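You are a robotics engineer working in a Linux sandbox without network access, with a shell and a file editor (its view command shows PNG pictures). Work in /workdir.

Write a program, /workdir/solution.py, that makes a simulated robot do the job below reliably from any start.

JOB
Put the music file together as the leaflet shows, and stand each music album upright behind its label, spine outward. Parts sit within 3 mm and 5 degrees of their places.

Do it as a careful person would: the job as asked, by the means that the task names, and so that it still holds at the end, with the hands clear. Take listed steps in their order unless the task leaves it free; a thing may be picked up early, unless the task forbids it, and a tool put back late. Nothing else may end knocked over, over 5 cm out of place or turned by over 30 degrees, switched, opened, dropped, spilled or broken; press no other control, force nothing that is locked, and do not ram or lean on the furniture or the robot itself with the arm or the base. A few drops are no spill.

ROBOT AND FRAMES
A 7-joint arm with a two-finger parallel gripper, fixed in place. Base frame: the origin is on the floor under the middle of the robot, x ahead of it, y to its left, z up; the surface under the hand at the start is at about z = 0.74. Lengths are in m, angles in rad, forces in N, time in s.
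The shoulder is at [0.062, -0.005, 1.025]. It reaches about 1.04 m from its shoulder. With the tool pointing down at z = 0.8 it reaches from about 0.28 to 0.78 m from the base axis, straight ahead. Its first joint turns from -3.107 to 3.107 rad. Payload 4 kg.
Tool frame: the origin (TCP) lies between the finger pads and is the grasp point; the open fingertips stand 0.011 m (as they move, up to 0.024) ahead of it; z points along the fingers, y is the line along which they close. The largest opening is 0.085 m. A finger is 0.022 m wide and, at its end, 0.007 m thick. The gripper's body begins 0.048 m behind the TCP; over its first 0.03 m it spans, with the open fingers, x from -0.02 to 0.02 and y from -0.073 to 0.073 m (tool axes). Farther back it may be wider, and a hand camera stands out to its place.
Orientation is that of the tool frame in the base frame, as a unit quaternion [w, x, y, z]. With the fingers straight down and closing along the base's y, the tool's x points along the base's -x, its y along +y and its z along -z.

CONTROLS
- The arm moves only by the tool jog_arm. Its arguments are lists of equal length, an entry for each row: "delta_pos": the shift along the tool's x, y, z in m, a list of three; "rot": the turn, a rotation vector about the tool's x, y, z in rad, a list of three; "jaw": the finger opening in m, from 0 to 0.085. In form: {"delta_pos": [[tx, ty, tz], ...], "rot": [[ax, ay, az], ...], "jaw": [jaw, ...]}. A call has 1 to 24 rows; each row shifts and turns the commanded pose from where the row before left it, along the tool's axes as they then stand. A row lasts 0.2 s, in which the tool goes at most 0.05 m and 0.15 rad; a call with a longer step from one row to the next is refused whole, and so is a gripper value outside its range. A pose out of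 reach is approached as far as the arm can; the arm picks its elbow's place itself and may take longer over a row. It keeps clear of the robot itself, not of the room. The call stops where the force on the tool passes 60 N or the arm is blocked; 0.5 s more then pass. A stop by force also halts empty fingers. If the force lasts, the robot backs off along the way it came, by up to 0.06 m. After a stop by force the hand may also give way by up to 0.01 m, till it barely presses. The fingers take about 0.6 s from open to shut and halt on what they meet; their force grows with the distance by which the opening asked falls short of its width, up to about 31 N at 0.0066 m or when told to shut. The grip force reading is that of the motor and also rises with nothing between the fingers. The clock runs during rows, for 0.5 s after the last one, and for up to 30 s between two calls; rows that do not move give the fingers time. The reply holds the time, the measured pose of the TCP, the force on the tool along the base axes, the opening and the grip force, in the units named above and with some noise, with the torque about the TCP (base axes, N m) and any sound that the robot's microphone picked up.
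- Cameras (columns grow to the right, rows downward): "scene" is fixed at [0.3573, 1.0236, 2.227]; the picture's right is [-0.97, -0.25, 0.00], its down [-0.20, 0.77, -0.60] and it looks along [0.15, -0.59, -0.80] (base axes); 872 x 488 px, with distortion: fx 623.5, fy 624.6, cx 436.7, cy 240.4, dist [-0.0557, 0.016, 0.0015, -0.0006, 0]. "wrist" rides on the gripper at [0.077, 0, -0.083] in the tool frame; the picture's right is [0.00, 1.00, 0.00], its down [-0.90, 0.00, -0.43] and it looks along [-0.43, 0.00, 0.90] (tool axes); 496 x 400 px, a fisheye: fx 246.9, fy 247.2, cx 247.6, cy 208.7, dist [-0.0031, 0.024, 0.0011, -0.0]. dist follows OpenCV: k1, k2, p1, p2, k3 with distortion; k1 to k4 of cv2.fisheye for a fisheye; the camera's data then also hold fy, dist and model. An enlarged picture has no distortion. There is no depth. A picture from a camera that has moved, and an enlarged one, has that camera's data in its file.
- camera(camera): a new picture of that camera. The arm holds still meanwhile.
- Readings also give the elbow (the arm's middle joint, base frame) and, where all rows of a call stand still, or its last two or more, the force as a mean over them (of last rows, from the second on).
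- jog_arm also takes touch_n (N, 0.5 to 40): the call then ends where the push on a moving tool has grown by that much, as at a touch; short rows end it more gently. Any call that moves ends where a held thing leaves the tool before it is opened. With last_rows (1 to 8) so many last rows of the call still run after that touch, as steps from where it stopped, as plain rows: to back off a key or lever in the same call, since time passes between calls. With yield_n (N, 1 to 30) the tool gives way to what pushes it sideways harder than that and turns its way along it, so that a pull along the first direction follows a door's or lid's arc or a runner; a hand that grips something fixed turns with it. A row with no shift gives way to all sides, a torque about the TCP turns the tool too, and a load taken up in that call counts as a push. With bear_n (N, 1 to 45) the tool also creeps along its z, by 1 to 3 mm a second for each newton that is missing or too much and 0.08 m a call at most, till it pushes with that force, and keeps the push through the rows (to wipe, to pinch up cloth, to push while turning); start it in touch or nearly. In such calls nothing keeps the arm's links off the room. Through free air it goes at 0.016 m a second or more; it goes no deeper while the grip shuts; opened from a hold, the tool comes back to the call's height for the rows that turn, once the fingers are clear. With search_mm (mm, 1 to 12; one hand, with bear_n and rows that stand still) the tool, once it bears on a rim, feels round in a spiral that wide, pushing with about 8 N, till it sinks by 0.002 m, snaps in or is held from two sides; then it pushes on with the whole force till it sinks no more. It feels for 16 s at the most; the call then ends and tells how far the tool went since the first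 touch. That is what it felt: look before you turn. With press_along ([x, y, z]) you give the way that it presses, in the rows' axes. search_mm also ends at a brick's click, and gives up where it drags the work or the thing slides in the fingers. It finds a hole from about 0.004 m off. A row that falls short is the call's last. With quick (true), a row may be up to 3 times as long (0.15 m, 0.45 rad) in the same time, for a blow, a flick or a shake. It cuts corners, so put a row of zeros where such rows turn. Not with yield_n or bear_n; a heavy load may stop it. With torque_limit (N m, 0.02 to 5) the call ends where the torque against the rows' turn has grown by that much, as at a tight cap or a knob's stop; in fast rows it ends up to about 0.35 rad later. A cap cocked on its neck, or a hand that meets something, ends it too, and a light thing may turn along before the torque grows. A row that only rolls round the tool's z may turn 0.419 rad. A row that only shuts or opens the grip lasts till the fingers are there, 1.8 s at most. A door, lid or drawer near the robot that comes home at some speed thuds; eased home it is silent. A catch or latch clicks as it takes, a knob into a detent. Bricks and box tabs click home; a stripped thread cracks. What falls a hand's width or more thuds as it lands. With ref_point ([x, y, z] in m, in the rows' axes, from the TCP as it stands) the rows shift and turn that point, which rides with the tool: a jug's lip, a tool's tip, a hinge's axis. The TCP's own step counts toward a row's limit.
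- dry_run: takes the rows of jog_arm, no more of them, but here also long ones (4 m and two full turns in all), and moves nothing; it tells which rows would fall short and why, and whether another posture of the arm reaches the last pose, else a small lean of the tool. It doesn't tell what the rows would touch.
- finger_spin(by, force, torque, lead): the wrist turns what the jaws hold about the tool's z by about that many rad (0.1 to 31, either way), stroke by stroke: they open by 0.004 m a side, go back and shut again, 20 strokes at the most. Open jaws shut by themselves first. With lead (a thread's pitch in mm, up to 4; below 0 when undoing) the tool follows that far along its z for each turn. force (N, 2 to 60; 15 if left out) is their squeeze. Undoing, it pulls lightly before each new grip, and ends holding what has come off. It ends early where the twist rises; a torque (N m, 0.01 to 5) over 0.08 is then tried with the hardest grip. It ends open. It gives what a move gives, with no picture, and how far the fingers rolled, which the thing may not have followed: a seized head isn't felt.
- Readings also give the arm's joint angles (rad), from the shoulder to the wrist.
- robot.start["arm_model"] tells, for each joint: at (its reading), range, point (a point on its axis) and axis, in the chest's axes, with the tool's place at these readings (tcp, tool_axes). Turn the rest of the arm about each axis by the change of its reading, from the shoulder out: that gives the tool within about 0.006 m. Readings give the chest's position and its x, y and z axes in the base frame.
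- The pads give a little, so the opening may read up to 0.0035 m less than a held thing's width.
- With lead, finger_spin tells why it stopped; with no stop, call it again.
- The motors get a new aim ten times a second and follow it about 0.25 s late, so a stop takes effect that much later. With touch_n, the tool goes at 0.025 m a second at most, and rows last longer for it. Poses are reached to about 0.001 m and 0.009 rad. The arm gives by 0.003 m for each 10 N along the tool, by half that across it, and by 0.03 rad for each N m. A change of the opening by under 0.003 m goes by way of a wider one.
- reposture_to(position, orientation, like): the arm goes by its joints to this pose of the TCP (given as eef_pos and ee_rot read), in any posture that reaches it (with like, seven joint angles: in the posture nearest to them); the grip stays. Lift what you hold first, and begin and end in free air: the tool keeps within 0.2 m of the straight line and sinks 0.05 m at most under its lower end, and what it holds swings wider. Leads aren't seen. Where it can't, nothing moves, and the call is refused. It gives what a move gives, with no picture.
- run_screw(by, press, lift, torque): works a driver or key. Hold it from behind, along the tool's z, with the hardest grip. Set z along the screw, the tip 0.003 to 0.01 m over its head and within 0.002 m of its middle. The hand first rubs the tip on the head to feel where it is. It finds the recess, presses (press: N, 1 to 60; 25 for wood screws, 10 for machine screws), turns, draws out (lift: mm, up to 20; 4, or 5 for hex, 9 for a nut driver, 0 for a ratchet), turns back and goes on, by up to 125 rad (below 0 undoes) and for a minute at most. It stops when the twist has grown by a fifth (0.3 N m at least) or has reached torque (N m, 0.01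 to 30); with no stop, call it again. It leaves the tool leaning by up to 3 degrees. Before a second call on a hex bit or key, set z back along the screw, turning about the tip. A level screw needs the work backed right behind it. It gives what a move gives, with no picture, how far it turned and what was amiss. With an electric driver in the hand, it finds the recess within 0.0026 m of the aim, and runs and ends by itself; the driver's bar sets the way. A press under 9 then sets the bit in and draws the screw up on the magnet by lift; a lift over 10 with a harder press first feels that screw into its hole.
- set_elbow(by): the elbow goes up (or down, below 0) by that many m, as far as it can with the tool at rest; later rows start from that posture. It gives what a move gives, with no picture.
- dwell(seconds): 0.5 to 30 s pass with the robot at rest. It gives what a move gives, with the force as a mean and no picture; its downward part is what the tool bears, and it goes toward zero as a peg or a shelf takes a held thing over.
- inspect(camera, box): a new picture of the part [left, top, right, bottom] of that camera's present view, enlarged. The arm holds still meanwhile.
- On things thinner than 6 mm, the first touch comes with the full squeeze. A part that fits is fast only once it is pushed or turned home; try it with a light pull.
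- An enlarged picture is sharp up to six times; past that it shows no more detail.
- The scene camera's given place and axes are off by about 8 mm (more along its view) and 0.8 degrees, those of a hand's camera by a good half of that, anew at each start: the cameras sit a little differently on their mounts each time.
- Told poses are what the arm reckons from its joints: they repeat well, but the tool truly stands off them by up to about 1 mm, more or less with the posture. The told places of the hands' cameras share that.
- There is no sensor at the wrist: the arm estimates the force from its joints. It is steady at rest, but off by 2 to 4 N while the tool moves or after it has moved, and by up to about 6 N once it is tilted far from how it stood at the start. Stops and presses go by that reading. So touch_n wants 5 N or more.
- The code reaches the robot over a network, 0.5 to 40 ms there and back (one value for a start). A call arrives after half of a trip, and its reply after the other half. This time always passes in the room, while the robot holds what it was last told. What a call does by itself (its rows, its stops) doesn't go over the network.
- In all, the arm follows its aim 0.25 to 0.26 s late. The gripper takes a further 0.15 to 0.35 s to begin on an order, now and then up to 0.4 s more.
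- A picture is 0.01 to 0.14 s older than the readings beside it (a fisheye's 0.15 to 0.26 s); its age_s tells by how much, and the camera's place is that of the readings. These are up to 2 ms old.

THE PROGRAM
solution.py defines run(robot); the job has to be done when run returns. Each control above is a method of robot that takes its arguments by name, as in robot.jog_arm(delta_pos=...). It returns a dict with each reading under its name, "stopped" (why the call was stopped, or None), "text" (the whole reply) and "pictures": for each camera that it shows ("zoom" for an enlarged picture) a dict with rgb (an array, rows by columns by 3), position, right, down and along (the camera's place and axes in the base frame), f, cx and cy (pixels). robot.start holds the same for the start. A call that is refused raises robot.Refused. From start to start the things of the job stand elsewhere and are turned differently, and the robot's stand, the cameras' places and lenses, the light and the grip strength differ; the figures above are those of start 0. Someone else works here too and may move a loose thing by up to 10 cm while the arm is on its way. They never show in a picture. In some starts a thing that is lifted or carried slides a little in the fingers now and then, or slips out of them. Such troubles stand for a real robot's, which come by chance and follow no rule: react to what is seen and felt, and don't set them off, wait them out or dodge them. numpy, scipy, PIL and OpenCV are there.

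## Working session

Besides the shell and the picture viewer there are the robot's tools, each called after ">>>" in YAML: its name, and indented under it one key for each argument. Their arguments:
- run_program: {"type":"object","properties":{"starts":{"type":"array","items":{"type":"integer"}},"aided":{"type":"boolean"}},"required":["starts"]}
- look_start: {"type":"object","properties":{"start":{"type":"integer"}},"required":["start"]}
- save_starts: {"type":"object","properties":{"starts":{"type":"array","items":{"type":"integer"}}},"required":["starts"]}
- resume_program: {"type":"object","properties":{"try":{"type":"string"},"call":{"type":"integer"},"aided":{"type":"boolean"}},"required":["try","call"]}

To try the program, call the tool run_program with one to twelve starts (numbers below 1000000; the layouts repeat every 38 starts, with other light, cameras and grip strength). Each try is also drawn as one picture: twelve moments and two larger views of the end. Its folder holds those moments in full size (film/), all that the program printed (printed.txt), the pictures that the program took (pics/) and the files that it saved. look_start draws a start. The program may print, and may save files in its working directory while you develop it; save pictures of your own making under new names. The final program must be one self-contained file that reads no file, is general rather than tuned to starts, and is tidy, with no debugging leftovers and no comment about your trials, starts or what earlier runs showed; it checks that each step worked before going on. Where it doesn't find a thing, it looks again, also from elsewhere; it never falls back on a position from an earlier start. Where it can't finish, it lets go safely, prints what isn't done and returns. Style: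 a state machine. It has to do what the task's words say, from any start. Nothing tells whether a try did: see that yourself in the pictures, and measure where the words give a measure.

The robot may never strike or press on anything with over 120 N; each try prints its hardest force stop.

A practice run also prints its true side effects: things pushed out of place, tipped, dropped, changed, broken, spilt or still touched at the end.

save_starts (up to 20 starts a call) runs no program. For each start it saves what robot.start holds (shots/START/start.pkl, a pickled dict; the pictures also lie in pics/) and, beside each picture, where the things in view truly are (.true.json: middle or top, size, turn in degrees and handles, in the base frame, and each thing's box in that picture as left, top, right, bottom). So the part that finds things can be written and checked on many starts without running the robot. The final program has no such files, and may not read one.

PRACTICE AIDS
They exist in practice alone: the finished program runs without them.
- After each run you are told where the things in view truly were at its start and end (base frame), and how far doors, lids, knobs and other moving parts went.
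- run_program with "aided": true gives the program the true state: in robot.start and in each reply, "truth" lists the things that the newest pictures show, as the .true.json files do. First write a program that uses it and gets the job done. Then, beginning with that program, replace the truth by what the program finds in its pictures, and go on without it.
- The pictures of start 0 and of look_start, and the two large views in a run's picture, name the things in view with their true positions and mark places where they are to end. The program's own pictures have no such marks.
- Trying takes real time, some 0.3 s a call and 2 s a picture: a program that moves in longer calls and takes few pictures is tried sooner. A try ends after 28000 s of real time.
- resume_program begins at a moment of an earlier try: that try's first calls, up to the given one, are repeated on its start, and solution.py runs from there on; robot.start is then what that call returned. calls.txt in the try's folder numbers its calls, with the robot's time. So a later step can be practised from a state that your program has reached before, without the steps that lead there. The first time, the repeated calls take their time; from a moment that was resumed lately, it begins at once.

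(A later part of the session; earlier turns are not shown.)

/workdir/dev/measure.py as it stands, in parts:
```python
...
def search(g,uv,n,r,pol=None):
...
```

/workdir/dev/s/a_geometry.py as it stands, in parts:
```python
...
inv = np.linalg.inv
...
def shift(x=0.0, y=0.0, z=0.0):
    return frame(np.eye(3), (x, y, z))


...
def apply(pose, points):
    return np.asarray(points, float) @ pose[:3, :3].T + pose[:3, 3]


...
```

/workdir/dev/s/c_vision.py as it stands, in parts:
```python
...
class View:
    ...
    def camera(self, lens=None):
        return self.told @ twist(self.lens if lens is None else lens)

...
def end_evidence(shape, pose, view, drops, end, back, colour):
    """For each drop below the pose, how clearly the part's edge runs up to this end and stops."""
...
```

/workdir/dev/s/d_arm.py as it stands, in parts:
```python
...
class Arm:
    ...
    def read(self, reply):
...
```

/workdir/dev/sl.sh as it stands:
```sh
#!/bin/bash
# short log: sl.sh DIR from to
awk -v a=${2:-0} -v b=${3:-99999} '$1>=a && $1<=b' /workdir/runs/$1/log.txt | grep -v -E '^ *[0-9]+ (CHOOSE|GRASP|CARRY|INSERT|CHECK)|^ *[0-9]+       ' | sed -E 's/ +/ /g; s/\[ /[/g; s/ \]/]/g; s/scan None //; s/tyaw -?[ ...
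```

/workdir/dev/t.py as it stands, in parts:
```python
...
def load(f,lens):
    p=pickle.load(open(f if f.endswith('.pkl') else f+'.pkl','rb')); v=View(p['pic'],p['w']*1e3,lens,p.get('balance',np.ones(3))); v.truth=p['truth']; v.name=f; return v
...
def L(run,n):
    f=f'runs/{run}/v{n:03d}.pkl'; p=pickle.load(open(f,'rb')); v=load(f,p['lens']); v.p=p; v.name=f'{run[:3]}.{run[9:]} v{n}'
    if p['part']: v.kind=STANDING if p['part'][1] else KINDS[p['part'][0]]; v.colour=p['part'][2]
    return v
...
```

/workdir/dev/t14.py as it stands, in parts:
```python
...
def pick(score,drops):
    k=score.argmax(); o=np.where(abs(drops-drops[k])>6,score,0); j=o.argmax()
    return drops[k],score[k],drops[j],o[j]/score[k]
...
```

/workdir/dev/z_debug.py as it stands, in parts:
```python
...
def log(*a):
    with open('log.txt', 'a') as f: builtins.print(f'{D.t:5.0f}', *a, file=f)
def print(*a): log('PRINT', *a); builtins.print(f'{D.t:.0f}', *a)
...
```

```bash
cd /workdir; cat dev/s/e_job.py
```

```text
# ---------------------------------------------------------------- the job

@dataclass(frozen=True, eq=False)
class Kind:
    """How one kind of part is handled."""
    name: str
    shape: Shape
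    grip_at: tuple      # x and z of the grasp on the part
    lean: float         # of the fingers at the grasp
    gap: float          # opening that goes round the part
    release: float      # opening that lets go of it in the file
    sunk: float         # how deep it stands in its holder
    most_sag: float     # how far it may slide in the fingers before it is gripped anew
    carried: float      # height of its foot over the mat on the way


MIRROR = Kind("mirror panel", PANEL, (0, 128), 15, 24, 20, 27, 17, 182)
WALL = Kind("divider", DIVIDER, (5, 112), 20, 20, 14, 27, 16, 182)
TAG = Kind("label", LABEL, (0, 58), 0, 20, 11, 15, 14, 100)
LYING = Kind("album", ALBUM_LYING, (0, 134), 0, 28, 28, 46, 9, 190)
STANDING = Kind("album", ALBUM_STANDING, (0, 201), 20, 36, 19, 46, 15, 250)

HOLDER_FLOOR = 6.0      # over the mat
FILE_FLOOR = 12.0
TRAVEL_HEIGHT = 290.0
UPEND = shift(z=74) @ pitch(90) @ shift(z=-105)     # the standing album within the lying one


@dataclass(eq=False)
class Part:
    kind: Kind
    colour: str
    goal: np.ndarray                # in the file's frame
    pose: np.ndarray = None         # where it was last seen at rest
    home: np.ndarray = None         # where it last stood in its holder
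    done: bool = False
    troubles: int = 0

    def name(self):
        return f"{self.colour} {self.kind.name}"

    def paint(self):
        """The colour of its upper edge; the pages at an album's head have none."""
        return None if self.kind is STANDING else self.colour


class State(enum.Enum):
    FIND_FILE = enum.auto()
    CALIBRATE = enum.auto()
    READ_LEAFLET = enum.auto()
    CHOOSE = enum.auto()
    SURVEY = enum.auto()
    LOCATE = enum.auto()
    GRASP = enum.auto()
    STAND_UP = enum.auto()
    CARRY = enum.auto()
    INSERT = enum.auto()
    CHECK = enum.auto()
    PUT_BACK = enum.auto()
    WITHDRAW = enum.auto()
    REVIEW = enum.auto()
    FINISH = enum.auto()
    DONE = enum.auto()


class Job:
    """The state machine. Each state is the method of its name, and gives the next state."""

    MOST_TROUBLES = 9

    def __init__(self, robot):
        self.arm = Arm(robot)
        self.eye = Eye(robot, self.arm)
        self.file = shift(600, 0, 742)      # until it is found: the middle of the reach
        self.parts, self.part = [], None
        self.held = np.eye(4)               # the held part in the tool's frame
        self.seeming_sag = 0.0              # what the camera made of it before it was lifted
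        self.album_slots = []
        self.surveys = self.troubles = self.reviews = 0

    def run(self):
        state = State.FIND_FILE
        while state is not State.DONE:
            try:
                state = getattr(self, state.name.lower())()
            except Trouble as trouble:
                state = self.react(state, trouble)

    def react(self, state, trouble):
        """The state that deals with a step gone wrong."""
        part = self.part
        print(f"{state.name.lower()}{f' ({part.name()})' if part else ''}: {trouble}")
        if state is State.FINISH:
            return State.DONE
        if part is None:
            self.troubles += 1
            if self.troubles > self.MOST_TROUBLES:
                return State.FINISH
            return State.CHOOSE if self.parts else State.FIND_FILE
        part.troubles += 1
        if self.arm.holding:
            if state is State.PUT_BACK and part.troubles > self.MOST_TROUBLES:
                return State.FINISH
            again = state in (State.CARRY, State.INSERT) and part.troubles % 3
            return State.CARRY if again and not isinstance(trouble, (Slid, Stuck)) else State.PUT_BACK
        if part.troubles > self.MOST_TROUBLES:
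            return State.FINISH
        if state is State.CHECK and type(trouble) is Trouble:
            return State.CHECK
        if isinstance(trouble, Unseen):
            part.pose = None
            return State.SURVEY
        if state is State.INSERT:
            part.pose = self.file @ part.goal
        return State.WITHDRAW

    # ---- helpers

    def travel(self, goal, jaw=None):
        """Take the empty hand over everything to a pose."""
        arm, height = self.arm, self.file[2, 3] + TRAVEL_HEIGHT
        arm.rise(height, rest=0)
        arm.swing(arm.reachable(shift(z=max(0, height - goal[2, 3])) @ goal))
        arm.jaw = jaw or arm.jaw
        arm.move(arm.reachable(goal))

    def solids(self, but=None):
        """The parts that may hide something from the camera."""
        known = [part for part in self.parts if part.pose is not None and part is not but]
        solids = [(part.kind.shape, self.file @ part.goal if part.done else part.pose)
                  for part in known if not (part is self.part and self.arm.holding)]
        if self.arm.holding:
            solids.append((self.part.kind.shape, self.arm.aim @ self.held))
        return solids

    def in_file(self, pose):
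        return (abs((inv(self.file) @ pose)[:2, 3]) < 100).all()

    def look_at_file(self):
        return self.eye.close(apply(self.file, FILE.corners()))

    def track_file(self, views):
        """Bring the file's pose up to date; it is loose and may have been moved."""
        solids = self.solids()
        for span, turn, step in ((0, 0, 0), (14, 4, 1.0), (130, 30, 2.0)):
            guess = self.file
            if span > 100:
                views = views + [self.eye.wide()]
                solids = solids[-1:] if self.arm.holding else []
            if span:
                turns = np.arange(-turn, turn + step, step)
                guess, _ = Scan(FILE, guess, views, (span, span), turns, step, solids=solids).best()
            pose, support = fit(FILE, guess, views, (2, 2, 0.3, 0, 0, 1), solids=solids)
            if support > 0.5:
                moved = distance(pose, self.file)
                self.file = pose
                return moved
        raise Trouble("the file does not show")

    def measure(self, part, span):
        """Look at a part from where the hand is, within a span of where it is thought to be."""
        shape = part.kind.shape
        top = shape.corners()[1::2]
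        view = self.eye.close(apply(part.pose, np.r_[top + (*span, 0), top - (*span, 0)]))
        turns = np.arange(-6, 6.1, 0.75)
        pose, score = Scan(shape, part.pose, [view], span, turns, 0.5, part.paint()).best()
        pose, support = fit(shape, pose, [view], (1, 1, 0, 0, 0, 2), radii=(0.8, 0.6))
        if support < 0.5 or score < 0.2:
            raise Unseen("it is not where it was")
        part.pose = pose

    def sag(self):
        """How far the held part is known to have slid down since it was gripped."""
        return inv(self.held)[2, 3] - self.part.kind.grip_at[1]

    def look_in_hand(self, least):
        """A view of the held part, how far it seems to hang below its pose, and how clearly."""
        part, shape = self.part, self.part.kind.shape
        ends = apply(self.arm.aim @ self.held, [end for end, _ in shape.ends])
        view = self.eye.close([*ends, *(ends - (0, 0, 35)), self.arm.aim[:3, 3]])
        colour = part.colour if part.kind in (TAG, LYING) else None
        return view, *find_sag(shape, view.tool @ self.held, view, colour, self.seeming_sag, least)

    def check_hold(self):
        """See how the part hangs. Gives how far it has slid since the last look, None if unclear."""
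        view, sag, clarity = self.look_in_hand(self.seeming_sag - max(0, self.sag()))
        if clarity < 0.08:
            return None
        sag -= self.seeming_sag
        pose, _ = fit(self.part.kind.shape, shift(z=-sag) @ view.tool @ self.held, [view],
                      (0, 0.3, 0, 0, 0, 0.1), radii=(1.0, 0.7))
        self.held = inv(view.tool) @ pose
        return sag

    def require_hold(self):
        if self.check_hold() is None:
            raise Slid("it does not show in the fingers as it should")
        if self.sag() > self.part.kind.most_sag:
            raise Slid("it has slid too far in the fingers")

    def grasp_pose(self, part):
        """The tool's pose at the grasp, leaning as far as the reach calls for."""
        (x, z), lean = part.kind.grip_at, part.kind.lean
        if part.kind is TAG and self.in_file(part.pose):
            z = max(z, self.file[2, 3] + 113 - part.pose[2, 3])
        while part.kind is LYING and lean < 40 and self.arm.stretch(
                part.pose @ shift(x, 0, z + 55) @ pointing(lean)) > Arm.FARTHEST:
            lean += 1
        return part.pose @ shift(x, 0, z) @ pointing(lean)

    def bring(self, *poses, **options):
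        """Move so that the held part goes through these poses."""
        self.arm.move(*(pose @ inv(self.held) for pose in poses), **options)

    def feel_down(self, path, start, end, limit, step=2.0):
        """Lower the part along path(height) in steps, and yield each height at which it bears."""
        self.bring(path(start + 3), path(start), step=20, rest=3)
        free, height = self.arm.force[2], start
        while height > end:
            height = max(end, height - step)
            self.bring(path(height))
            while self.arm.force[2] - free > limit:
                yield height

    def enter(self, path, start, end, across, onward=0, limit=3.0, step=2.0):
        """Lower the part into a slot; where it bears on the rim, slide it to and fro across it."""
        sweeps = [1.5, 2.5, 3.5, 2.0, 3.0]
        for height in self.feel_down(path, start, end, limit, step):
            if not sweeps:
                raise Stuck("it does not go into its slot")
            width = sweeps.pop(0)
            if (self.check_hold() or 0) > 2:
                self.bring(path(height + 3), path(height))
                continue
            ends = [shift(*across * width * side + onward * width) @ path(height) for side in (1, 1, -1, -1)]
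            self.bring(*ends, path(height), step=1.3)

    def lower(self, path, floor):
        """Lower the part within its slot until it bears. Gives how far over the floor it is then."""
        try:
            self.bring(path(floor + 10), touch=12)
            self.bring(path(floor - 8), step=1.5, touch=7)
        except Blocked:
            pass
        return (inv(path(floor)) @ self.arm.pose @ self.held)[2, 3]

    def seat(self, path, floor):
        over = self.lower(path, floor)
        if over > 3 and over - (self.check_hold() or 0) > 4:
            raise Stuck("it does not go all the way down")

    def set_down(self, pose, lined_up=False):
        """Stand the held part in a slot of a holder, from above, and let go."""
        kind = self.part.kind

        def path(height):
            return shift(z=height) @ pose

        if lined_up:
            self.lower(path, 0)
        else:
            self.enter(path, kind.sunk + 9, kind.sunk - 9, pose[:3, 1], limit=4, step=3)
            self.seat(path, 0)
        self.arm.grip(kind.gap)
        self.part.pose = self.part.home = pose

    # ---- getting ready

    def find_file(self):
        views = []
        height = 1130 + 30 * (self.troubles % 3)
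        for y in (0, 200, -200):
            self.travel(shift(480 + 40 * (self.troubles % 2), y, height) @ pointing(20))
            views.append(self.eye.wide())
        middle = shift(600, 0, self.file[2, 3])
        self.file, score = Scan(FILE, middle, views, (250, 400), np.arange(-45, 46, 3), 2.5).best()
        if score < 0.22:
            raise Unseen("the file does not show")
        return State.CALIBRATE

    def calibrate(self):
        """Measure how the camera truly sits on the hand, from views of the file all round."""
        views, poses = [], []
        for x, y, z, turn, lean in ((-60, -110, 280, 0, 20), (-40, 0, 250, -70, 15),
                                    (0, 0, 250, 0, 0), (-150, 0, 270, 0, 40),
                                    (-40, 0, 250, 70, 15), (-60, 110, 280, 0, 20)):
            self.travel(self.file @ yaw(turn) @ shift(x, y, z) @ pointing(lean))
            view = self.look_at_file()
            scans = [Scan(FILE, self.file @ shift(z=dz), [view], (15, 15), np.arange(-3, 4, 1.5), 1.25)
                     for dz in range(-20, 21, 5)]
            guess, _ = max((scan.best() for scan in scans), key=lambda found: found[1])
            pose, support = fit(FILE, guess, [view], (5, 5, 5, 1, 1, 2), radii=(2, 1.5, 1, 1))
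            if support > 0.5:
                views.append(view)
                poses.append(pose)
        if len(views) < 5:
            raise Unseen("the file does not show from all sides")
        self.file, support = calibrate(views, poses, self.eye.lens)
        if support < 0.5:
            self.eye.lens[:] = 0
            raise Unseen("the views of the file do not agree")
        white = np.median([view.sample(view.project(apply(self.file, (x, y, FILE_FLOOR))[None]))[0]
                           for view in views for x in (-20, 20) for y in (-25, 25)], 0)
        self.eye.balance = self.eye.balance * white.mean() / white
        return State.READ_LEAFLET

    def read_leaflet(self):
        """Read the order of the labels; two views have to agree on it."""
        orders = []
        for x, y, turn in ((-40, 0, 0), (-20, 70, 0), (-20, -70, 0), (-60, 0, 30), (-60, 0, -30)):
            stand = self.file @ shift(x, y) @ yaw(turn)
            self.travel(stand @ shift(z=330) @ pointing(45))
            view = self.eye.close(apply(stand, [(220, -160, 0), (220, 160, 0), (400, 0, 250)]))
            order = read_order(view, self.file @ shift(100, 0, 160))
            if order and order in orders:
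                break
            orders.append(order)
        else:
            raise Unseen("the leaflet cannot be read")
        side = 90 if self.file[1, 3] > -1 else -90
        places = list(zip(order, COMPARTMENTS))
        self.parts = (
            [Part(MIRROR, "copper", shift(82.8, 0, FILE_FLOOR) @ yaw(side))]
            + [Part(WALL, "pink", shift(1.5, y, FILE_FLOOR)) for y in DIVIDER_SLOTS]
            + [Part(TAG, colour, shift(-84.9, y, 48) @ yaw(90)) for colour, y in places]
            + [Part(LYING, colour, shift(1.4, y, FILE_FLOOR)) for colour, y in places])
        return State.SURVEY

    # ---- finding the parts

    def survey(self):
        """Look over the table on both sides of the file for the parts whose places are unknown."""
        x, aside, z = ((-50, 0, 320), (-90, 50, 370), (-10, -50, 350))[self.surveys % 3]
        self.surveys += 1
        views, front = [], []
        for y in (320, 200, -200, -320) if self.surveys == 1 else (340, 200, 0, -200, -340):
            self.travel(self.file @ shift(x, y + aside, z) @ pointing(5), jaw=85)
            views.append(self.eye.close(apply(self.file, [(-190, y - 200, 40), (110, y + 200, 130)])))
            front.append(self.eye.close(apply(self.file, [(-200, y - 130, 50), (-110, y + 130, 50)])))
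        missing = [part for part in self.parts if part.pose is None]
        scans = {}
        for part in sorted(missing, key=lambda part: -part.kind.shape.size.prod()):
            kind = part.kind
            if (kind, part.colour) not in scans:
                if kind is TAG:
                    grid = shift(-170, 0, HOLDER_FLOOR) @ yaw(90), front, (480, 110), np.arange(-30, 31, 6), 1
                else:
                    grid = shift(-20, 0, HOLDER_FLOOR), views, (220, 540), np.arange(-20, 21, 1.5), 1.5
                scans[kind, part.colour] = Scan(kind.shape, self.file @ grid[0], *grid[1:], part.paint())
            pose, score = scans[kind, part.colour].best(self.solids() + [(FILE, self.file)])
            if score > 0.12:
                part.pose = pose
        return State.CHOOSE

    def choose(self):
        """The next part: the leaflet's order of kinds, and among albums the outermost first."""
        left = [part for part in self.parts if not part.done]
        if not left:
            self.part = None
            return State.REVIEW
        peers = [part for part in left if part.kind.name == left[0].kind.name]
        seen = [part for part in peers if part.pose is not None]
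        if not seen:
            self.part = peers[0]
            raise Unseen("it is nowhere to be seen")
        self.part = max(seen, key=lambda part: (part.kind is STANDING, distance(part.pose, self.file)))
        return State.LOCATE

    def locate(self):
        """Measure the part from above, and once more just before the fingers go round it."""
        part = self.part
        over = part.kind.shape.size[2] - part.kind.grip_at[1]
        back = -70 if part.kind is TAG else 0
        self.travel(shift(z=over + 105) @ self.grasp_pose(part) @ shift(x=back), jaw=part.kind.gap)
        self.measure(part, (22, 14))
        self.arm.move(self.arm.reachable(shift(z=over + 36) @ self.grasp_pose(part)))
        self.measure(part, (3, 3))
        if not self.in_file(part.pose):
            part.home = part.pose
        return State.GRASP

    # ---- handling a part

    def grasp(self):
        arm, part = self.arm, self.part
        goal = self.grasp_pose(part)
        over = part.kind.shape.size[2] - part.kind.grip_at[1]
        arm.move(arm.reachable(shift(z=over + 28) @ goal), goal, step=20, touch=14)
        arm.grip(0)
        if not -3 < arm.opening - part.kind.shape.size[1] < 2 or arm.opening < 1.2:
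            raise Blocked("the fingers have not closed on it")
        arm.holding = True
        error = untwist(inv(part.pose) @ goal @ inv(arm.pose) @ part.pose) * (1, 0, 1, 0, 1, 0)
        self.held = inv(goal) @ part.pose @ twist(error)
        self.seeming_sag = 0.0
        if part.kind is not TAG:
            _, sag, clarity = self.look_in_hand(least=-4)
            self.seeming_sag = sag if clarity > 0.08 and abs(sag) < 8 else 0.0
        arm.rise(goal[2, 3] + part.kind.sunk + 8, step=8)
        self.require_hold()
        return State.STAND_UP if part.kind is LYING else State.CARRY

    def tip_hand(self, place, leans):
        """Lean the hand through these angles within the arm's own plane, above a place."""
        arm = self.arm
        x, y, _ = place[:3, 3] - arm.shoulder
        spot = (shift(*arm.shoulder[:2], self.file[2, 3] + 360)
                @ yaw(np.degrees(np.arctan2(y, x))) @ shift(x=585))
        arm.rise(spot[2, 3], rest=0)
        arm.move(arm.reachable(spot @ pointing(leans[0])), rest=0)
        for lean in leans:
            arm.swing(arm.reachable(spot @ pointing(lean)))

    def stand_up(self):
        """Turn a lying album upright and stand it in the book block, to be gripped at its head."""
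        arm, part = self.arm, self.part
        lean = np.degrees(np.arccos(-arm.aim[2, 2]))
        self.album_slots.append(part.pose @ shift(x=-30))
        upright = self.held @ UPEND
        roomy = [slot for slot in self.album_slots
                 if arm.stretch(slot @ shift(z=110) @ inv(upright)) > 300]
        slot = roomy[-1] if roomy else self.album_slots[0]
        self.tip_hand(slot, (lean, lean + 45, lean + 90))
        part.kind, self.held = STANDING, upright
        self.bring(shift(z=235) @ slot, shift(z=100) @ slot)
        self.set_down(slot)
        arm.move(arm.aim @ shift(z=-35), step=15, rest=0)
        self.tip_hand(slot, (lean + 90, lean + 45, 20))
        return State.LOCATE

    def carry(self):
        """Bring the part high over the file, and look at both."""
        arm, part = self.arm, self.part
        height = part.kind.carried
        arm.rise(arm.aim[2, 3] + self.file[2, 3] + height - (arm.aim @ self.held)[2, 3], rest=0)
        for _ in range(3):
            back = {TAG: -25, STANDING: -90}.get(part.kind, -30)
            above = self.file @ shift(back, 0, height - part.goal[2, 3]) @ part.goal
            arm.move(arm.reachable(above @ inv(self.held)), step=35)
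            if self.track_file([self.look_at_file()]) < 8:
                break
        self.require_hold()
        return State.INSERT

    def hover(self, pose):
        """Hold the part just over its slot and take the last look at both."""
        self.bring(pose, step=25)
        if self.track_file([self.look_at_file()]) > 8:
            raise Blocked("the file has moved")
        self.check_hold()

    def insert(self):
        arm, part = self.arm, self.part
        {MIRROR: self.insert_panel, WALL: self.insert_divider, TAG: self.insert_label,
         STANDING: self.insert_album}[part.kind](part.goal)
        arm.grip(part.kind.release)
        part.pose = self.file @ part.goal
        arm.rise(part.pose[2, 3] + part.kind.shape.size[2] + 32, step=15, rest=0)
        return State.CHECK

    def insert_panel(self, goal):
        """Tilt one corner into its rail, then the other, and slide the panel down."""
        def path(height, corner=77.5, tilt=0.0, back=0.0):
            for lean in np.arange(0, 12, 0.25):
                pose = (self.file @ shift(82.8 - back, 0, 137) @ pitch(-lean) @ yaw(heading(goal))
                        @ shift(corner, 0, height - 137) @ pitch(tilt) @ shift(x=-77.5))
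                if self.arm.stretch(pose @ inv(self.held)) < Arm.FARTHEST + 5:
                    break
            return pose

        self.hover(path(155, 75.5, 5.5, 15))
        across = self.file[:3, 0]
        self.bring(path(150, 75.5, 5.5))
        self.enter(lambda height: path(height, 75.5, 5.5), 142, 130, across)
        self.bring(path(130, 78, 5.5), path(133, 78.5, 3.5), step=2)
        self.enter(lambda height: path(height, 78.5, 3.5), 133, 121, across)
        self.bring(path(122), step=2, turn=1.2)
        self.bring(*map(path, (105, 85, 60)), touch=14)
        self.seat(path, FILE_FLOOR)

    def insert_divider(self, goal):
        """Tilt the front corner between the front ribs, then level it into the rear ones."""
        def path(height, corner=-77.0, tilt=0.0):
            return self.file @ shift(corner, goal[1, 3], height) @ pitch(-tilt) @ shift(x=78.5)

        self.hover(path(110, -85, 8))
        across = self.file[:3, 1]
        self.bring(path(101, -82, 8), path(95, -75.5, 8), step=20)
        self.enter(lambda height: path(height, -75.5, 8), 90, 77, across, 0.7 * self.file[:3, 0])
        self.bring(path(72), step=2, turn=1.7)
        self.enter(path, 66, 52, across)
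        self.seat(path, FILE_FLOOR)

    def insert_label(self, goal):
        """Lay the label against the front wall and slide it down its pocket."""
        def path(height, back=0.0):
            return self.file @ shift(-84.3 - back, goal[1, 3], height) @ yaw(90)

        self.hover(path(97, 8))
        self.bring(path(84, 3), path(83.5), step=4)
        self.enter(lambda height: path(min(height, 83.5)), 83, 72, self.file[:3, 1])
        clear_of_wall = 113 - inv(self.held)[2, 3]
        self.bring(path(max(52, clear_of_wall), 0.6), step=10)

    def insert_album(self, goal):
        def path(height):
            return self.file @ shift(z=height - FILE_FLOOR) @ goal

        self.arm.move(self.arm.reachable(shift(x=-12) @ path(STANDING.carried) @ inv(self.held)), rest=0)
        self.bring(shift(x=-12) @ path(185), path(158), step=25)
        self.seat(path, FILE_FLOOR)

    # ---- checking and mending

    def view_from_both_sides(self, part):
        views = []
        back, lean = (130, 38) if part.kind is STANDING else (44, 20)
        for side in (-55, 55):
            x, y, z = apply(part.goal, (0, side, part.kind.shape.size[2] + 95))
            goal = self.file @ shift(x - back - 15 * (part.troubles % 3), y, z) @ pointing(lean)
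            self.arm.rise(goal[2, 3], rest=0)
            self.arm.move(self.arm.reachable(goal))
            views.append(self.look_at_file())
        self.track_file(views)
        return views

    def verify(self, part, views):
        """Measure a part in the file. It is done if it sits in its place."""
        shape, goal = part.kind.shape, self.file @ part.goal
        solids = self.solids(but=part)
        scans = [Scan(shape, goal @ shift(z=dz), views, (12, 14), (-2, -1, 0, 1, 2), 0.75,
                      part.paint(), solids) for dz in (0, 3, 7, 12, 18, 26)]
        guess, _ = max((scan.best() for scan in scans), key=lambda found: found[1])
        pose, support = fit(shape, guess, views, (2, 2, 2, 0, 0.5, 1), radii=(1.0, 0.8), solids=solids)
        part.done = False
        if support < 0.5:
            raise Unseen("it does not show in its place")
        part.pose = pose
        along, across, up = abs((inv(goal) @ pose)[:3, 3])
        part.done = along < 3 and across < 4.5 and up < 3

    def check(self):
        self.verify(self.part, self.view_from_both_sides(self.part))
        if not self.part.done:
            raise Blocked("it does not sit in its place")
        return State.CHOOSE

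    def review(self):
        """Look over the albums once more, since one may have nudged another."""
        self.reviews += 1
        albums = sorted((part for part in self.parts if part.kind is STANDING),
                        key=lambda part: abs(part.goal[1, 3]))
        views = self.view_from_both_sides(albums[0])
        for self.part in albums:
            self.verify(self.part, views)
        self.part = None
        settled = all(part.done for part in albums)
        return State.FINISH if settled or self.reviews > 4 else State.CHOOSE

    def put_back(self):
        """Stand the held part in its holder again, to grip it afresh."""
        arm, part = self.arm, self.part
        now = arm.aim @ self.held
        lined_up = norm((now - part.home)[:2, 3]) < 3
        if not lined_up:
            height = self.file[2, 3] + part.kind.carried
            arm.rise(arm.aim[2, 3] + height - now[2, 3], rest=0)
            arm.move(arm.reachable(shift(z=height - part.home[2, 3]) @ part.home @ inv(self.held)))
        self.set_down(part.home, lined_up)
        return State.WITHDRAW

    def withdraw(self):
        """Open the fingers and take the hand up and clear."""
        arm, part = self.arm, self.part
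        arm.grip(max(arm.opening, part.kind.release))
        if arm.aim[2, 2] > -0.5:
            arm.move(arm.aim @ shift(z=-35), step=15, rest=0)
            self.tip_hand(arm.aim, (90, 45, 20))
        arm.rise(arm.aim[2, 3] + 60, step=15)
        if part.troubles > self.MOST_TROUBLES:
            return State.FINISH
        return State.LOCATE if part.pose is not None else State.CHOOSE

    def finish(self):
        """Let go, take the hand clear and tell what is not done."""
        left = [part.name() for part in self.parts if not part.done]
        if not self.parts:
            print("Not done: the file or its leaflet was not found, so nothing was put together.")
        else:
            print("Not done: " + ", ".join(left) if left else "The music file is complete.")
        if self.arm.holding:
            self.arm.grip(self.part.kind.gap)
        self.arm.rise(self.file[2, 3] + TRAVEL_HEIGHT + 60, step=25)
        return State.DONE


def run(robot):
    Job(robot).run()
```

```bash
cd /workdir; cat dev/t12.py; echo ------; cat dev/t15.py; echo ------; cat dev/t16.py; echo -----; cat dev/t14.py; echo; cat dev/mont.py; ls runs; ls runs/018*0 | head -30
```

```text
exec(open('/workdir/dev/t11.py').read().split("if __name__")[0])
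import collections
rows=[]
for s in (4,5,7,9,14,19,31,40,41,42,43,44):
    run=f'018_start{s}'; first=True; last=None
    for t,st,n,sag,cl in held_views(run):
        v=L(run,n); ts,e,tt=true_sag(v); key=(v.kind,v.colour,tuple(v.p['part'][3][:2,3].round(1)))
        if s==41 and t>130: continue
        ref=key!=last and v.kind is not TAG; last=key
        rows.append((run,n,t,st,v.kind.name+('S' if v.kind is STANDING else ''),v.colour,ref,sag,cl,e))
pickle.dump(rows,open('dev/held018.pk','wb'))
by=collections.defaultdict(list)
for r in rows:
    d=r[7]-r[9][2]; by[r[4],r[6]].append(d)
    if (abs(d)>5 or r[8]<0.15) and not (r[0][9:] in('9','43') and r[2]>600): print(r[0][9:],*r[1:9],r[9].round(1))
for k,d in by.items(): print(k,len(d),np.percentile(d,[5,25,50,75,95]).round(1))
------
exec(open('/workdir/dev/t14.py').read().split("if __name__")[0])
def width_cue(shape, pose, view, drops, colour, mode=0):
    length, width, top = shape.size
    x, y, height = apply(inv(pose), view.camera()[:3, 3]) - (0, 0, top)
    xs, ys = np.linspace(18, min(length/2-10, x + 22), 24), np.arange(-13, 13, 0.1)
    middles, half = np.arange(-2.5, 2.6, 0.05)[:, None], (width - 0.2) / 2 * height / (height + drops)
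    best = np.zeros(len(drops))
    for turn in np.arange(-1, 1.1, 0.25):
        points = np.stack(np.broadcast_arrays(xs[:, None], ys, top), -1)
        colours = view.sample(view.project(apply(pose @ yaw(turn), points)))
        step = norm(colours[:, 4:] - colours[:, :-4], axis=2)
        slope = np.quantile(step, (0.25, 0.35,0.25)[mode], 0); slope = slope/(slope+(40,40,100)[mode])
        left, right = (np.interp(middles + side * half, ys[2:-2], slope) for side in (-1, 1))
        best = np.maximum(best, np.sqrt(left * right).max(0))
    return best
rows=pickle.load(open('dev/held018.pk','rb')); R=collections.defaultdict(list); drops=np.arange(-8,45,0.2)
for run,n,t,st,kind,col,ref,sag,cl,e in rows:
    if not kind.startswith('album') or st in('STAND_UP',) or (st=='PUT_BACK' and run[9:] in('4','5')) or (run[9:] in('9','43') and t>620): continue
    v=L(run,n); P=v.tool@v.p['held']
    for mode in (0,1,2):
        d,s,d2,r=pick(width_cue(v.kind.shape,P,v,drops,col if kind=='album' else None,mode),drops)
        R[kind,mode].append((d-e[2],s,r))
        if mode==2 and (abs(d-e[2])>4 or r>0.85) and len(R['x'])<12: R['x'].append((0,0,0)); print(run[9:],n,st,kind,col,round(d,1),round(s,2),round(d2,1),round(r,2),e.round(1))
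for k,a in R.items(): print(k,len(a),np.percentile(a,[0,5,50,95,100],0).T.ravel().round(2))
------
exec(open('/workdir/dev/t14.py').read().split("if __name__")[0])
def label_cue(shape, pose, view, drops, colour):
    def colours(corner, steps):
        points = apply(pose, corner) - drops[:, None] * (0, 0, 1)
        tip = view.project(points); across = view.project(points + pose[:3, 1]) - tip
        down = view.project(points - (0, 0, 1)) - tip
        down *= (norm(across, axis=1) / norm(down, axis=1))[:, None]
        return view.sample(tip[:, None] + down[:, None] * np.array(steps)[:, None])
    face, top = (colours((12, 0, 62), side * np.linspace(0.4, 2, 6)) for side in (1, -1))
    lit, shaded = face.max(2).mean(1), top.max(2).mean(1)
    head = likeness(face, colour).mean(1) * np.maximum(lit - shaded, 0) / (lit + 10)
    return head, end_evidence(shape, pose, view, drops, (12, 0, 0), (0, 0, 1), colour)
rows=pickle.load(open('dev/held018.pk','rb')); R=collections.defaultdict(list); drops=np.arange(-8,45,0.2)
for run,n,t,st,kind,col,ref,sag,cl,e in rows:
    if kind!='label': continue
    v=L(run,n); P=v.tool@v.p['held']; a,b=label_cue(LABEL,P,v,drops,col)
    for mode,sc in enumerate((a,b,a*(0.3+maximum_filter1d(b,41)))):
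        d,s,d2,r=pick(sc,drops); R[mode].append((d-e[2],s,r))
        if mode==2 and (abs(d-e[2])>3 or r>0.6 or abs(e[2])>4) and len(R['x'])<12: R['x'].append((0,0,0)); print(run[9:],n,st,kind,col,round(d,1),round(s,2),round(d2,1),round(r,2),e.round(1),np.round(pick(a,drops),2))
for k,a in R.items(): print(k,len(a),np.percentile(a,[0,5,50,95,100],0).T.ravel().round(2))
-----
exec(open('/workdir/dev/t.py').read())
import collections
def width_cue(shape, pose, view, drops, colour):
    length, width, top = shape.size
    x, y, height = apply(inv(pose), view.camera()[:3, 3]) - (0, 0, top)
    xs, ys = np.linspace(22, min(62, x + 20), 14), np.arange(-13, 13, 0.1)
    best = np.zeros(len(drops))
    for turn in np.arange(-1, 1.1, 0.5):
        points = np.stack(np.broadcast_arrays(xs[:, None], ys, top), -1)
        colours = view.sample(view.project(apply(pose @ yaw(turn), points)))
        slope = norm(colours[:, 3:] - colours[:, :-3], axis=2)
        slope = (slope / (slope + 15)).mean(0)
        middles, half = np.arange(-2.5, 2.6, 0.1)[:, None], width / 2 * height / (height + drops)
        left, right = (np.interp(middles + side * half, ys[1:-2] + 0.05, slope) for side in (-1, 1))
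        best = np.maximum(best, (left * right).max(0))
    return best
def pick(score,drops):
    k=score.argmax(); o=np.where(abs(drops-drops[k])>6,score,0); j=o.argmax()
    return drops[k],score[k],drops[j],o[j]/score[k]
if __name__=='__main__':
  rows=pickle.load(open('dev/held018.pk','rb')); R=collections.defaultdict(list); drops=np.arange(-8,45,0.2)
  for run,n,t,st,kind,col,ref,sag,cl,e in rows:
    if not kind.startswith('album') or st in('STAND_UP',) or (st=='PUT_BACK' and run[9:] in('4','5')) or (run[9:] in('9','43') and t>620): continue
    v=L(run,n); P=v.tool@v.p['held']; d,s,d2,r=pick(width_cue(v.kind.shape,P,v,drops,col),drops)
    R[kind,run[9:]].append((d-e[2],s,r))
    if abs(d-e[2])>4 or r>0.85: print(run[9:],n,st,kind,col,round(d,1),round(s,2),round(d2,1),round(r,2),e.round(1))
  for k,a in sorted(R.items()): print(k,len(a),np.percentile(a,[0,50,100],0).T.ravel().round(2))

import sys,cv2,numpy as np
def mont(files,out,cols=3,scale=1.0,flip=False):
    ims=[]
    for f in files:
        im=cv2.imread(f) if isinstance(f,str) else f
        if scale!=1: im=cv2.resize(im,None,fx=scale,fy=scale,interpolation=cv2.INTER_CUBIC if scale>1 else cv2.INTER_AREA)
        im=im.copy()
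        if isinstance(f,str): cv2.putText(im,f.split('/')[-1][:-4],(3,14),0,0.5,(0,255,255),1)
        ims.append(im)
    H=max(i.shape[0] for i in ims);W=max(i.shape[1] for i in ims)
    rows=(len(ims)+cols-1)//cols
    M=np.zeros((rows*H,cols*W,3),np.uint8)
    for k,i in enumerate(ims): M[k//cols*H:k//cols*H+i.shape[0],k%cols*W:k%cols*W+i.shape[1]]=i
    cv2.imwrite(out,M)
if __name__=='__main__':
    d,out,cols,scale=sys.argv[1:5]
    mont([f'{d}/{n}'+('' if n.endswith('.png') else '.png') for n in sys.argv[5:]],'/workdir/pics/'+out+'.png',int(cols),float(scale))
002_start1
004_start0
005_start0
006_start0
007_start0
008_start0
009_start0
010_start0
011_start0
012_start0
013_start0
014_start1
014_start14
014_start19
014_start2
014_start3
014_start31
014_start4
014_start5
014_start7
014_start9
015_start14
015_start19
015_start3
016_start14
016_start19
016_start7
017_start0
018_start14
018_start19
018_start31
018_start4
018_start40
018_start41
018_start42
018_start43
018_start44
018_start5
018_start7
018_start9
calls.txt
film
film.png
log.txt
pics
printed.txt
solution.py
v001.pkl
v002.pkl
v003.pkl
v004.pkl
v005.pkl
v006.pkl
v007.pkl
v008.pkl
v009.pkl
v010.pkl
v011.pkl
v012.pkl
v013.pkl
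v014.pkl
v015.pkl
v016.pkl
v017.pkl
v018.pkl
v019.pkl
v020.pkl
v021.pkl
v022.pkl
v023.pkl
```

View /workdir/start0/pics/000_scene.png

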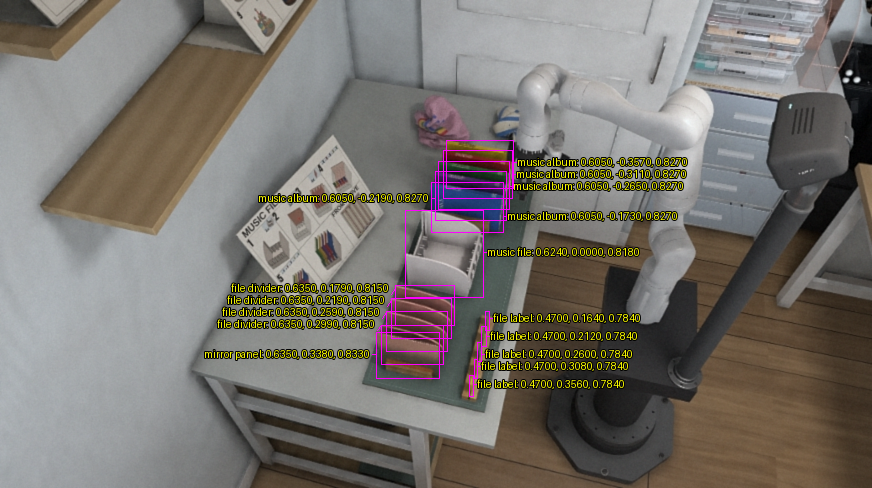

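```bash
cd /workdir; cat dev/t11.py; cat > dev/t17.py <<'EOF'
exec(open('/workdir/dev/t14.py').read().split("if __name__")[0])
rows=pickle.load(open('dev/held018.pk','rb')); R=collections.defaultdict(list)
def plate(shape,pose,view,drops):
    ev=end_evidence(shape,pose,view,drops,shape.size*(0.5,0,1),(-1,0,0),None)
    return (ev+maximum_filter1d(ev,13))/2
dx=0
for run,n,t,st,kind,col,ref,sag,cl,e in rows:
    if kind not in('divider','mirror panel'): continue
    v=L(run,n); P=v.tool@v.p['held']; sh=v.kind.shape
    if ref:
        drops=np.arange(-14,14,0.2); d,s,d2,r=pick(plate(sh,P,v,drops),drops)
        c=apply(inv(P),v.camera()[:3,3])-sh.size*(0.5,0,1)
        dx=c[0]*d/(c[2]+d)
        R[kind,'ref'].append((e[0],dx,e[0]-dx,s,r))
        if abs(e[0]-dx)>0.9 or r>0.7: print(run[9:],n,kind,'REF',round(d,1),round(s,2),round(d2,1),round(r,2),'dx',round(dx,1),e.round(1),c.round())
    else:
        drops=np.arange(-8,45,0.2); d,s,d2,r=pick(plate(sh,P@shift(x=dx),v,drops),drops)
        R[kind,'later'].append((d-e[2],s,r))
        if abs(d-e[2])>4 or r>0.85: print(run[9:],n,kind,st,round(d,1),round(s,2),round(d2,1),round(r,2),'dx',round(dx,1),e.round(1))
for k,a in R.items(): print(k,len(a));print(np.percentile(a,[0,5,50,95,100],0).T.round(2))
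EOF
python3 dev/t17.py
```

```text
exec(open('/workdir/dev/t.py').read())
import re
NAMES = {'mirror panel': 'mirror panel', 'divider': 'file divider', 'label': 'file label', 'album': 'music album'}
def held_views(run):
    st=''
    for l in open(f'runs/{run}/log.txt'):
        m=re.match(r' *(\d+) ([A-Z_]{4,}) ',l)
        if m and m[2]!='PRINT': st=m[2]
        m=re.match(r' *(\d+) +sag v(\d+) \[(\S+), (\S+)\]',l)
        if m: yield int(m[1]),st,int(m[2]),float(m[3]),float(m[4])
def true_sag(v):
    sh=v.kind.shape; P=v.tool@v.p['held']; c=apply(P,(0,0,sh.size[2]/2))
    t=min([t for t in v.truth if t['name']==NAMES[v.kind.name]],key=lambda t:norm(np.multiply(t['centre'],1e3)-c))
    e=c-np.multiply(t['centre'],1e3)
    return e[2]+inv(v.p['held'])[2,3]-v.kind.grip_at[1], e, t
if __name__=='__main__':
  for s in (4,5,7,9,14,19,31,40,41,42,43,44):
    run=f'018_start{s}'; out=[]; prev=None; ws={}
    for t,st,n,sag,cl in held_views(run):
        v=L(run,n); ts,e,tt=true_sag(v); key=(v.kind,v.colour,tuple(v.p['part'][3][:2,3].round(1)))
        ws.setdefault(v.kind.name[:3],[]).append(v.p['w']*1e3)
        if prev and prev[0]==key and abs(ts-prev[1])>2 and st!='STAND_UP' and abs(ts)<70: out.append(f'{t}:{st[:3]}:{v.kind.name[:3]}:{ts-prev[1]:+.0f}')
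        if (not prev or prev[0]!=key) and 3<abs(ts)<70: out.append(f'{t}:{st[:3]}:{v.kind.name[:3]}:={ts:.0f}')
        prev=key,ts
    print(s,{k:(round(min(w),1),round(max(w),1)) for k,w in ws.items()},' '.join(out))
4 23 mirror panel REF 6.2 0.61 -0.4 0.07 dx -1.9 [ 0.7  0.8 -0.7] [-25.   3.  75.]
4 33 divider REF -0.6 0.33 -10.8 0.15 dx 0.2 [-1.2  0.6 -0.4] [-31.   3.  99.]
4 43 divider REF -0.8 0.39 -7.6 0.13 dx 0.2 [-1.1  0.3 -0.3] [-30.   3.  99.]
4 53 divider REF -1.4 0.41 10.0 0.14 dx 0.4 [-1.3  0.2 -0.4] [-30.   3.  98.]
4 63 divider REF -2.0 0.4 9.0 0.12 dx 0.6 [-1.6  0.5 -0.2] [-29.   3.  99.]
5 23 mirror panel REF 6.2 0.63 -4.2 0.05 dx -2.3 [ 0.2 -0.1 -0.8] [-27.   3.  68.]
5 33 divider REF 4.4 0.37 -3.4 0.12 dx -1.5 [ 0.2 -0.6 -0.4] [-32.   3.  92.]
5 43 divider REF 6.2 0.32 -0.0 0.11 dx -2.0 [ 0.1 -0.2 -0. ] [-32.   3.  91.]
5 53 divider REF 6.2 0.34 -5.0 0.16 dx -2.0 [-0.3 -0.1  0.1] [-32.   3.  91.]
5 63 divider REF 13.2 0.44 2.8 0.14 dx -4.1 [ 2.6 -0.1 -0.2] [-32.   3.  91.]
5 69 divider REF 0.2 0.38 9.6 0.1 dx -0.1 [-1.9 -0.2 -0. ] [-32.   3.  92.]
7 33 divider REF 6.2 0.37 -5.0 0.08 dx -2.2 [ 2.7 -1.  -0.3] [-34.  -4.  87.]
7 43 divider REF 5.0 0.38 11.2 0.06 dx -1.8 [ 1.5 -1.2 -0.2] [-33.  -4.  88.]
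7 54 divider REF 3.8 0.4 -8.0 0.05 dx -1.4 [ 1.3 -0.4 -0.1] [-33.  -4.  87.]
7 65 divider REF 4.4 0.4 -11.4 0.06 dx -1.6 [ 2. -1. -0.] [-34.  -4.  87.]
9 33 divider REF 1.2 0.41 7.8 0.05 dx -0.5 [ 1.2 -0.4  0.6] [-35.   3.  79.]
9 43 divider REF 0.6 0.41 -8.0 0.07 dx -0.3 [1.  0.1 0.5] [-34.   3.  78.]
9 53 divider REF 0.4 0.42 -6.0 0.06 dx -0.2 [1.1 0.1 0.4] [-35.   3.  78.]
9 63 divider REF 1.4 0.41 -5.8 0.1 dx -0.6 [1.1 0.2 0.5] [-35.   3.  78.]
19 23 mirror panel REF 6.0 0.42 -0.2 0.07 dx -2.4 [ 2.4 -0.3  0.2] [-26.  -3.  60.]
19 33 divider REF 7.0 0.31 0.8 0.14 dx -2.4 [ 2.6  0.1 -0.3] [-31.  -3.  83.]
19 43 divider REF 8.6 0.34 2.2 0.09 dx -2.9 [ 2.9 -0.6  0.5] [-31.  -3.  83.]
19 54 divider REF 8.8 0.39 2.4 0.09 dx -2.9 [ 2.8 -0.6  0.5] [-30.  -3.  83.]
19 60 divider INSERT -8.0 0.04 41.8 0.29 dx -2.9 [  8.2   0.5 -13.4]
19 62 divider INSERT -8.0 0.56 3.2 0.02 dx -2.9 [  9.2  -0.2 -12.1]
19 64 divider INSERT -8.0 0.62 32.8 0.03 dx -2.9 [  9.6   0.3 -12.3]
19 65 divider PUT_BACK -8.0 0.35 6.4 0.07 dx -2.9 [  9.4  -0.7 -12.4]
19 68 divider REF 5.8 0.52 -0.4 0.19 dx -1.9 [2.4 0.8 0.6] [-30.  -3.  83.]
19 78 divider REF 2.0 0.38 10.0 0.05 dx -0.7 [0.3 0.4 0.6] [-30.  -3.  83.]
31 23 mirror panel REF -2.2 0.72 4.6 0.04 dx 0.9 [-1.6  0.2 -0.3] [-27.   3.  68.]
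31 33 divider REF -1.0 0.35 -7.2 0.11 dx 0.4 [-1.   0.1  0.2] [-32.   3.  90.]
31 63 divider REF -0.2 0.38 -7.2 0.08 dx 0.1 [-1.5 -0.   0.2] [-32.   3.  90.]
40 23 mirror panel REF 9.2 0.57 0.6 0.07 dx -2.9 [ 1.9 -0.9 -0.6] [-25.   2.  71.]
40 28 mirror panel INSERT 31.0 0.03 0.2 0.82 dx -2.9 [-0.3  1.1 -8.5]
41 23 mirror panel REF 1.8 0.48 -7.0 0.06 dx -0.7 [ 1.   0.6 -0.7] [-24.   1.  58.]
42 23 mirror panel REF 6.0 0.5 -0.2 0.08 dx -2.0 [ 1.7 -0.4 -0.4] [-23.   0.  65.]
43 23 mirror panel REF 2.0 0.44 -4.2 0.08 dx -1.0 [ 0.5 -0.1 -0.2] [-30.   1.  57.]
43 33 divider REF 3.0 0.29 10.8 0.1 dx -1.2 [ 1.5 -0.6  0.3] [-33.   1.  80.]
44 23 mirror panel REF -0.8 0.59 5.6 0.07 dx 0.4 [-1.5 -0.5  0.3] [-28.   1.  60.]
('mirror panel', 'ref') 12
[[-1.56 -1.54  0.49  2.16  2.42]
 [-2.88 -2.61 -0.86  0.62  0.91]
 [-2.47 -2.16  1.63  4.82  4.82]
 [ 0.42  0.43  0.58  0.67  0.72]
 [ 0.04  0.05  0.07  0.09  0.09]]
('mirror panel', 'later') 34
[[-2.26 -1.16 -0.24  1.19 39.45]
 [ 0.03  0.22  0.61  0.78  0.82]
 [ 0.04  0.05  0.08  0.5   0.82]]
('divider', 'ref') 46
[[-1.93 -1.42  0.1   2.72  2.88]
 [-4.06 -2.77 -0.38  0.33  0.61]
 [-2.25 -1.66  0.51  5.55  6.68]
 [ 0.28  0.31  0.37  0.46  0.52]
 [ 0.05  0.06  0.11  0.18  0.19]]
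('divider', 'later') 147
[[-1.37 -0.48  0.41  2.86  5.37]
 [ 0.04  0.29  0.52  0.73  0.76]
 [ 0.02  0.04  0.09  0.27  0.37]]
```

```bash
cd /workdir; cp -r dev/s dev/s018; python3 - <<'EOF'
import re,glob,collections,numpy as np
S=[];M=collections.defaultdict(list)
for f in sorted(glob.glob('runs/018_*/log.txt')):
    first=True; cur=''
    for l in open(f):
        m=re.search(r'scores v\d+ \[(.*)\]',l)
        if m and first: S.append([float(x) for x in m[1].split(',')]); first=False
        m=re.search(r'LOCATE (\w+) (\w+)',l)
        if m: cur=m[2]
        m=re.search(r'measure v\d+ scan (\S+) fit \[(.*?)\] .*err \[(.*?)\]',l)
        if m:
            e=np.array(m[3].split(),float); M[cur,abs(e).max()<4].append((float(m[1]),float(m[2].split(',')[-1])))
print(np.array([s[-15:] for s in S]).min(0))
for k,a in M.items(): print(k,len(a),np.percentile(a,[0,5,50,100],0).T.round(2).tolist())
EOF
dev/sl.sh 018_start5 560 760 | head -50
```

```text
[0.43 0.48 0.44 0.45 0.52 0.5  0.58 0.58 0.55 0.53 0.19 0.28 0.14 0.42
 0.25]
('mirror', np.True_) 24 [[0.35, 0.37, 0.42, 0.52], [0.52, 0.61, 0.83, 1.0]]
('divider', np.True_) 92 [[0.5, 0.55, 0.65, 0.81], [0.73, 0.8, 0.94, 1.0]]
('label', np.True_) 110 [[0.33, 0.39, 0.61, 0.9], [0.73, 0.96, 1.0, 1.0]]
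('album', np.True_) 232 [[0.34, 0.39, 0.59, 0.93], [0.7, 0.84, 1.0, 1.0]]
('mirror', np.False_) 9 [[0.22, 0.23, 0.33, 0.46], [0.55, 0.56, 0.64, 0.8]]
 564 file v112 fit [0.84] [572. -99. 746. 0.2] err [-2. 1. -1.5] tilt 0
 564 verify green label v112 scan 0.18 fit [0.93] [0.9 0.1 0.6 0. 0.1 -0.1] True err [-1.2 1.6 -0.5] tilt 0
 564 LOCATE purple label 
 572 measure v113 scan 0.75 fit [1.0] [418.8 63.8 752.4 90.3] err [-1.2 -0.2 -0.6] tilt 0
 574 measure v114 scan 0.47 fit [1.0] [419.2 63. 752.4 89.9] err [-0.8 -1. -0.6] tilt 0
579 [0.0,0.44]  hold v115 fit [0.5] grip [0.2 -0. 58.2] err [-0.8 -1.3 -0.8] tilt 0
 582 file v116 fit [0.85] [573.6 -100.2 745.7 0.2] err [-0.4 -0.2 -1.8] tilt 0
582 [-0.2,0.36]  hold v117 fit [0.5] grip [0.2 0. 58.] err [-0.9 -0.5 -0.8] tilt 0
 583 file v118 fit [0.82] [572.2 -100.1 745.8 0.2] err [-1.8 -0.1 -1.7] tilt 0
583 [0.0,0.4]  hold v119 fit [0.5] grip [0.2 0. 58.] err [-1.7 -0.5 -0.3] tilt 0
 594 feel 83 0.4 1.4 1.5 0.4 0.6 0.0 -0.6
 603 file v121 fit [0.78] [571.9 -98.8 745.7 0.3] err [-2.1 1.2 -1.8] tilt 0
 603 verify purple label v121 scan 0.22 fit [0.99] [-0. -0.8 -0.3 -0. 0.1 0.3] True err [-1.2 0.8 -1.5] tilt 0
 603 LOCATE yellow album 
 610 measure v122 scan 0.73 fit [0.98] [554.3 -456.5 752.4 0.] err [-0.7 0.5 -0.6] tilt 90
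 611 measure v123 scan 0.5 fit [0.97] [553.2 -456.2 752.4 0.] err [-1.8 0.8 -0.6] tilt 90
616 [1.4,0.83] 618 [1.6,0.81]  hold v125 fit [0.85] grip [0.2 -0.2 134.6] err [-1.8 1. -1.2] tilt 90
 618 STAND_UP yellow album [-0.7 1. -0. 0.5 0. 1.6 0.7] 
 645 feel 55 -2.9 -2.0 -2.2 -1.3 -1.9 -1.8 -1.8
 649 STOP jog_arm stopped in row 9: the force on the tool changed by as much as was asked F [2.6, 0.2, -1.4]
 649 lower 4.4 F [2.6 0.2 -1.4]
649 [3.2,0.02]  hold v126 fit None grip [-60.6 -0.2 105.2] err [-5.5 -0.2 1.8] tilt 2
 649 PRINT stand_up (yellow album): it does not go all the way down
 649 REACT v126 fit None -> PUT_BACK
 649 PUT_BACK yellow album [-1.4 1.2 -0. 1.7 1.4 -1.5 -0.2] 
657 [32.0,0.01]  hold v127 fit None grip [-60.6 -0.2 105.2] err [-5.8 -0.2 1.4] tilt 4
660 [1.2,0.01]  hold v128 fit None grip [-60.6 -0.2 105.2] err [-5.8 -0.2 1.4] tilt 4
662 [1.6,0.01]  hold v129 fit None grip [-60.6 -0.2 105.2] err [-5.8 -0.2 1.4] tilt 4
666 [0.4,0.02]  hold v130 fit None grip [-60.6 -0.2 105.2] err [-5.8 -0.2 1.4] tilt 4
669 [6.6,0.01]  hold v131 fit None grip [-60.6 -0.2 105.2] err [-5.8 -0.2 1.4] tilt 4
 673 feel 55 -1.4 4.5 BEAR@52 3.9 BEAR@52 4.0 BEAR@52 3.1 BEAR@52 3.9 BEAR@52 3.9 BEAR@52
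 673 PRINT put_back (yellow album): it does not go into its slot
 673 REACT v131 fit None -> PUT_BACK
 673 PUT_BACK yellow album [-1.3 1.1 -0. 1.7 1.3 -1.5 -0.3] 
 674 STOP jog_arm stopped in row 1: the force on the tool changed by as much as was asked F [3.0, 1.4, 1.2]
 674 lower 53.0 F [3. 1.4 1.2]
 676 WITHDRAW yellow album [-1.3 1.1 -0. 1.7 1.3 -1.5 -0.3] 
 692 LOCATE yellow album 
 696 measure v132 scan 0.83 fit [1.0] [541.9 -456.2 752.4 0.1] err [-1.1 0.8 -0.6] tilt 0
 698 measure v133 scan 0.59 fit [1.0] [541.6 -456.2 752.4 0.] err [-1.4 0.8 -0.6] tilt 0
702 [1.4,0.88] 704 [2.4,0.62]  hold v135 fit [1.0] grip [-0.1 -0.2 201.9] err [-1.6 1. -0.5] tilt 0
 710 file v136 fit [0.71] [571.5 -99.2 746.9 0.2] err [-2.5 0.8 -0.6] tilt 0
710 [1.0,0.71]  hold v137 fit [0.95] grip [-0.1 -0.1 201.5] err [-0.8 0.7 -0.9] tilt 0
 722 STOP jog_arm stopped in row 11: the force on the tool changed by as much as was asked F [0.6, 1.9, -1.4]
 722 lower -1.1 F [0.6 1.9 -1.4]
 728 file v139 fit [0.8] [571.6 -98.7 746.6 0.3] err [-2.4 1.3 -0.9] tilt 0
 728 verify yellow album v139 scan 0.59 fit [0.98] [0.3 -0.6 -0.5 -0. 0. 0.1] True err [-1.8 0.7 -1.] tilt 0
 728 LOCATE red album 
 735 measure v140 scan 0.55 fit [0.89] [552.7 -410.3 752.4 0.1] err [-0.3 0.7 -0.6] tilt 90
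 737 measure v141 scan 0.43 fit [0.97] [551.7 -410.7 752.4 0.] err [-1.3 0.3 -0.6] tilt 90
```

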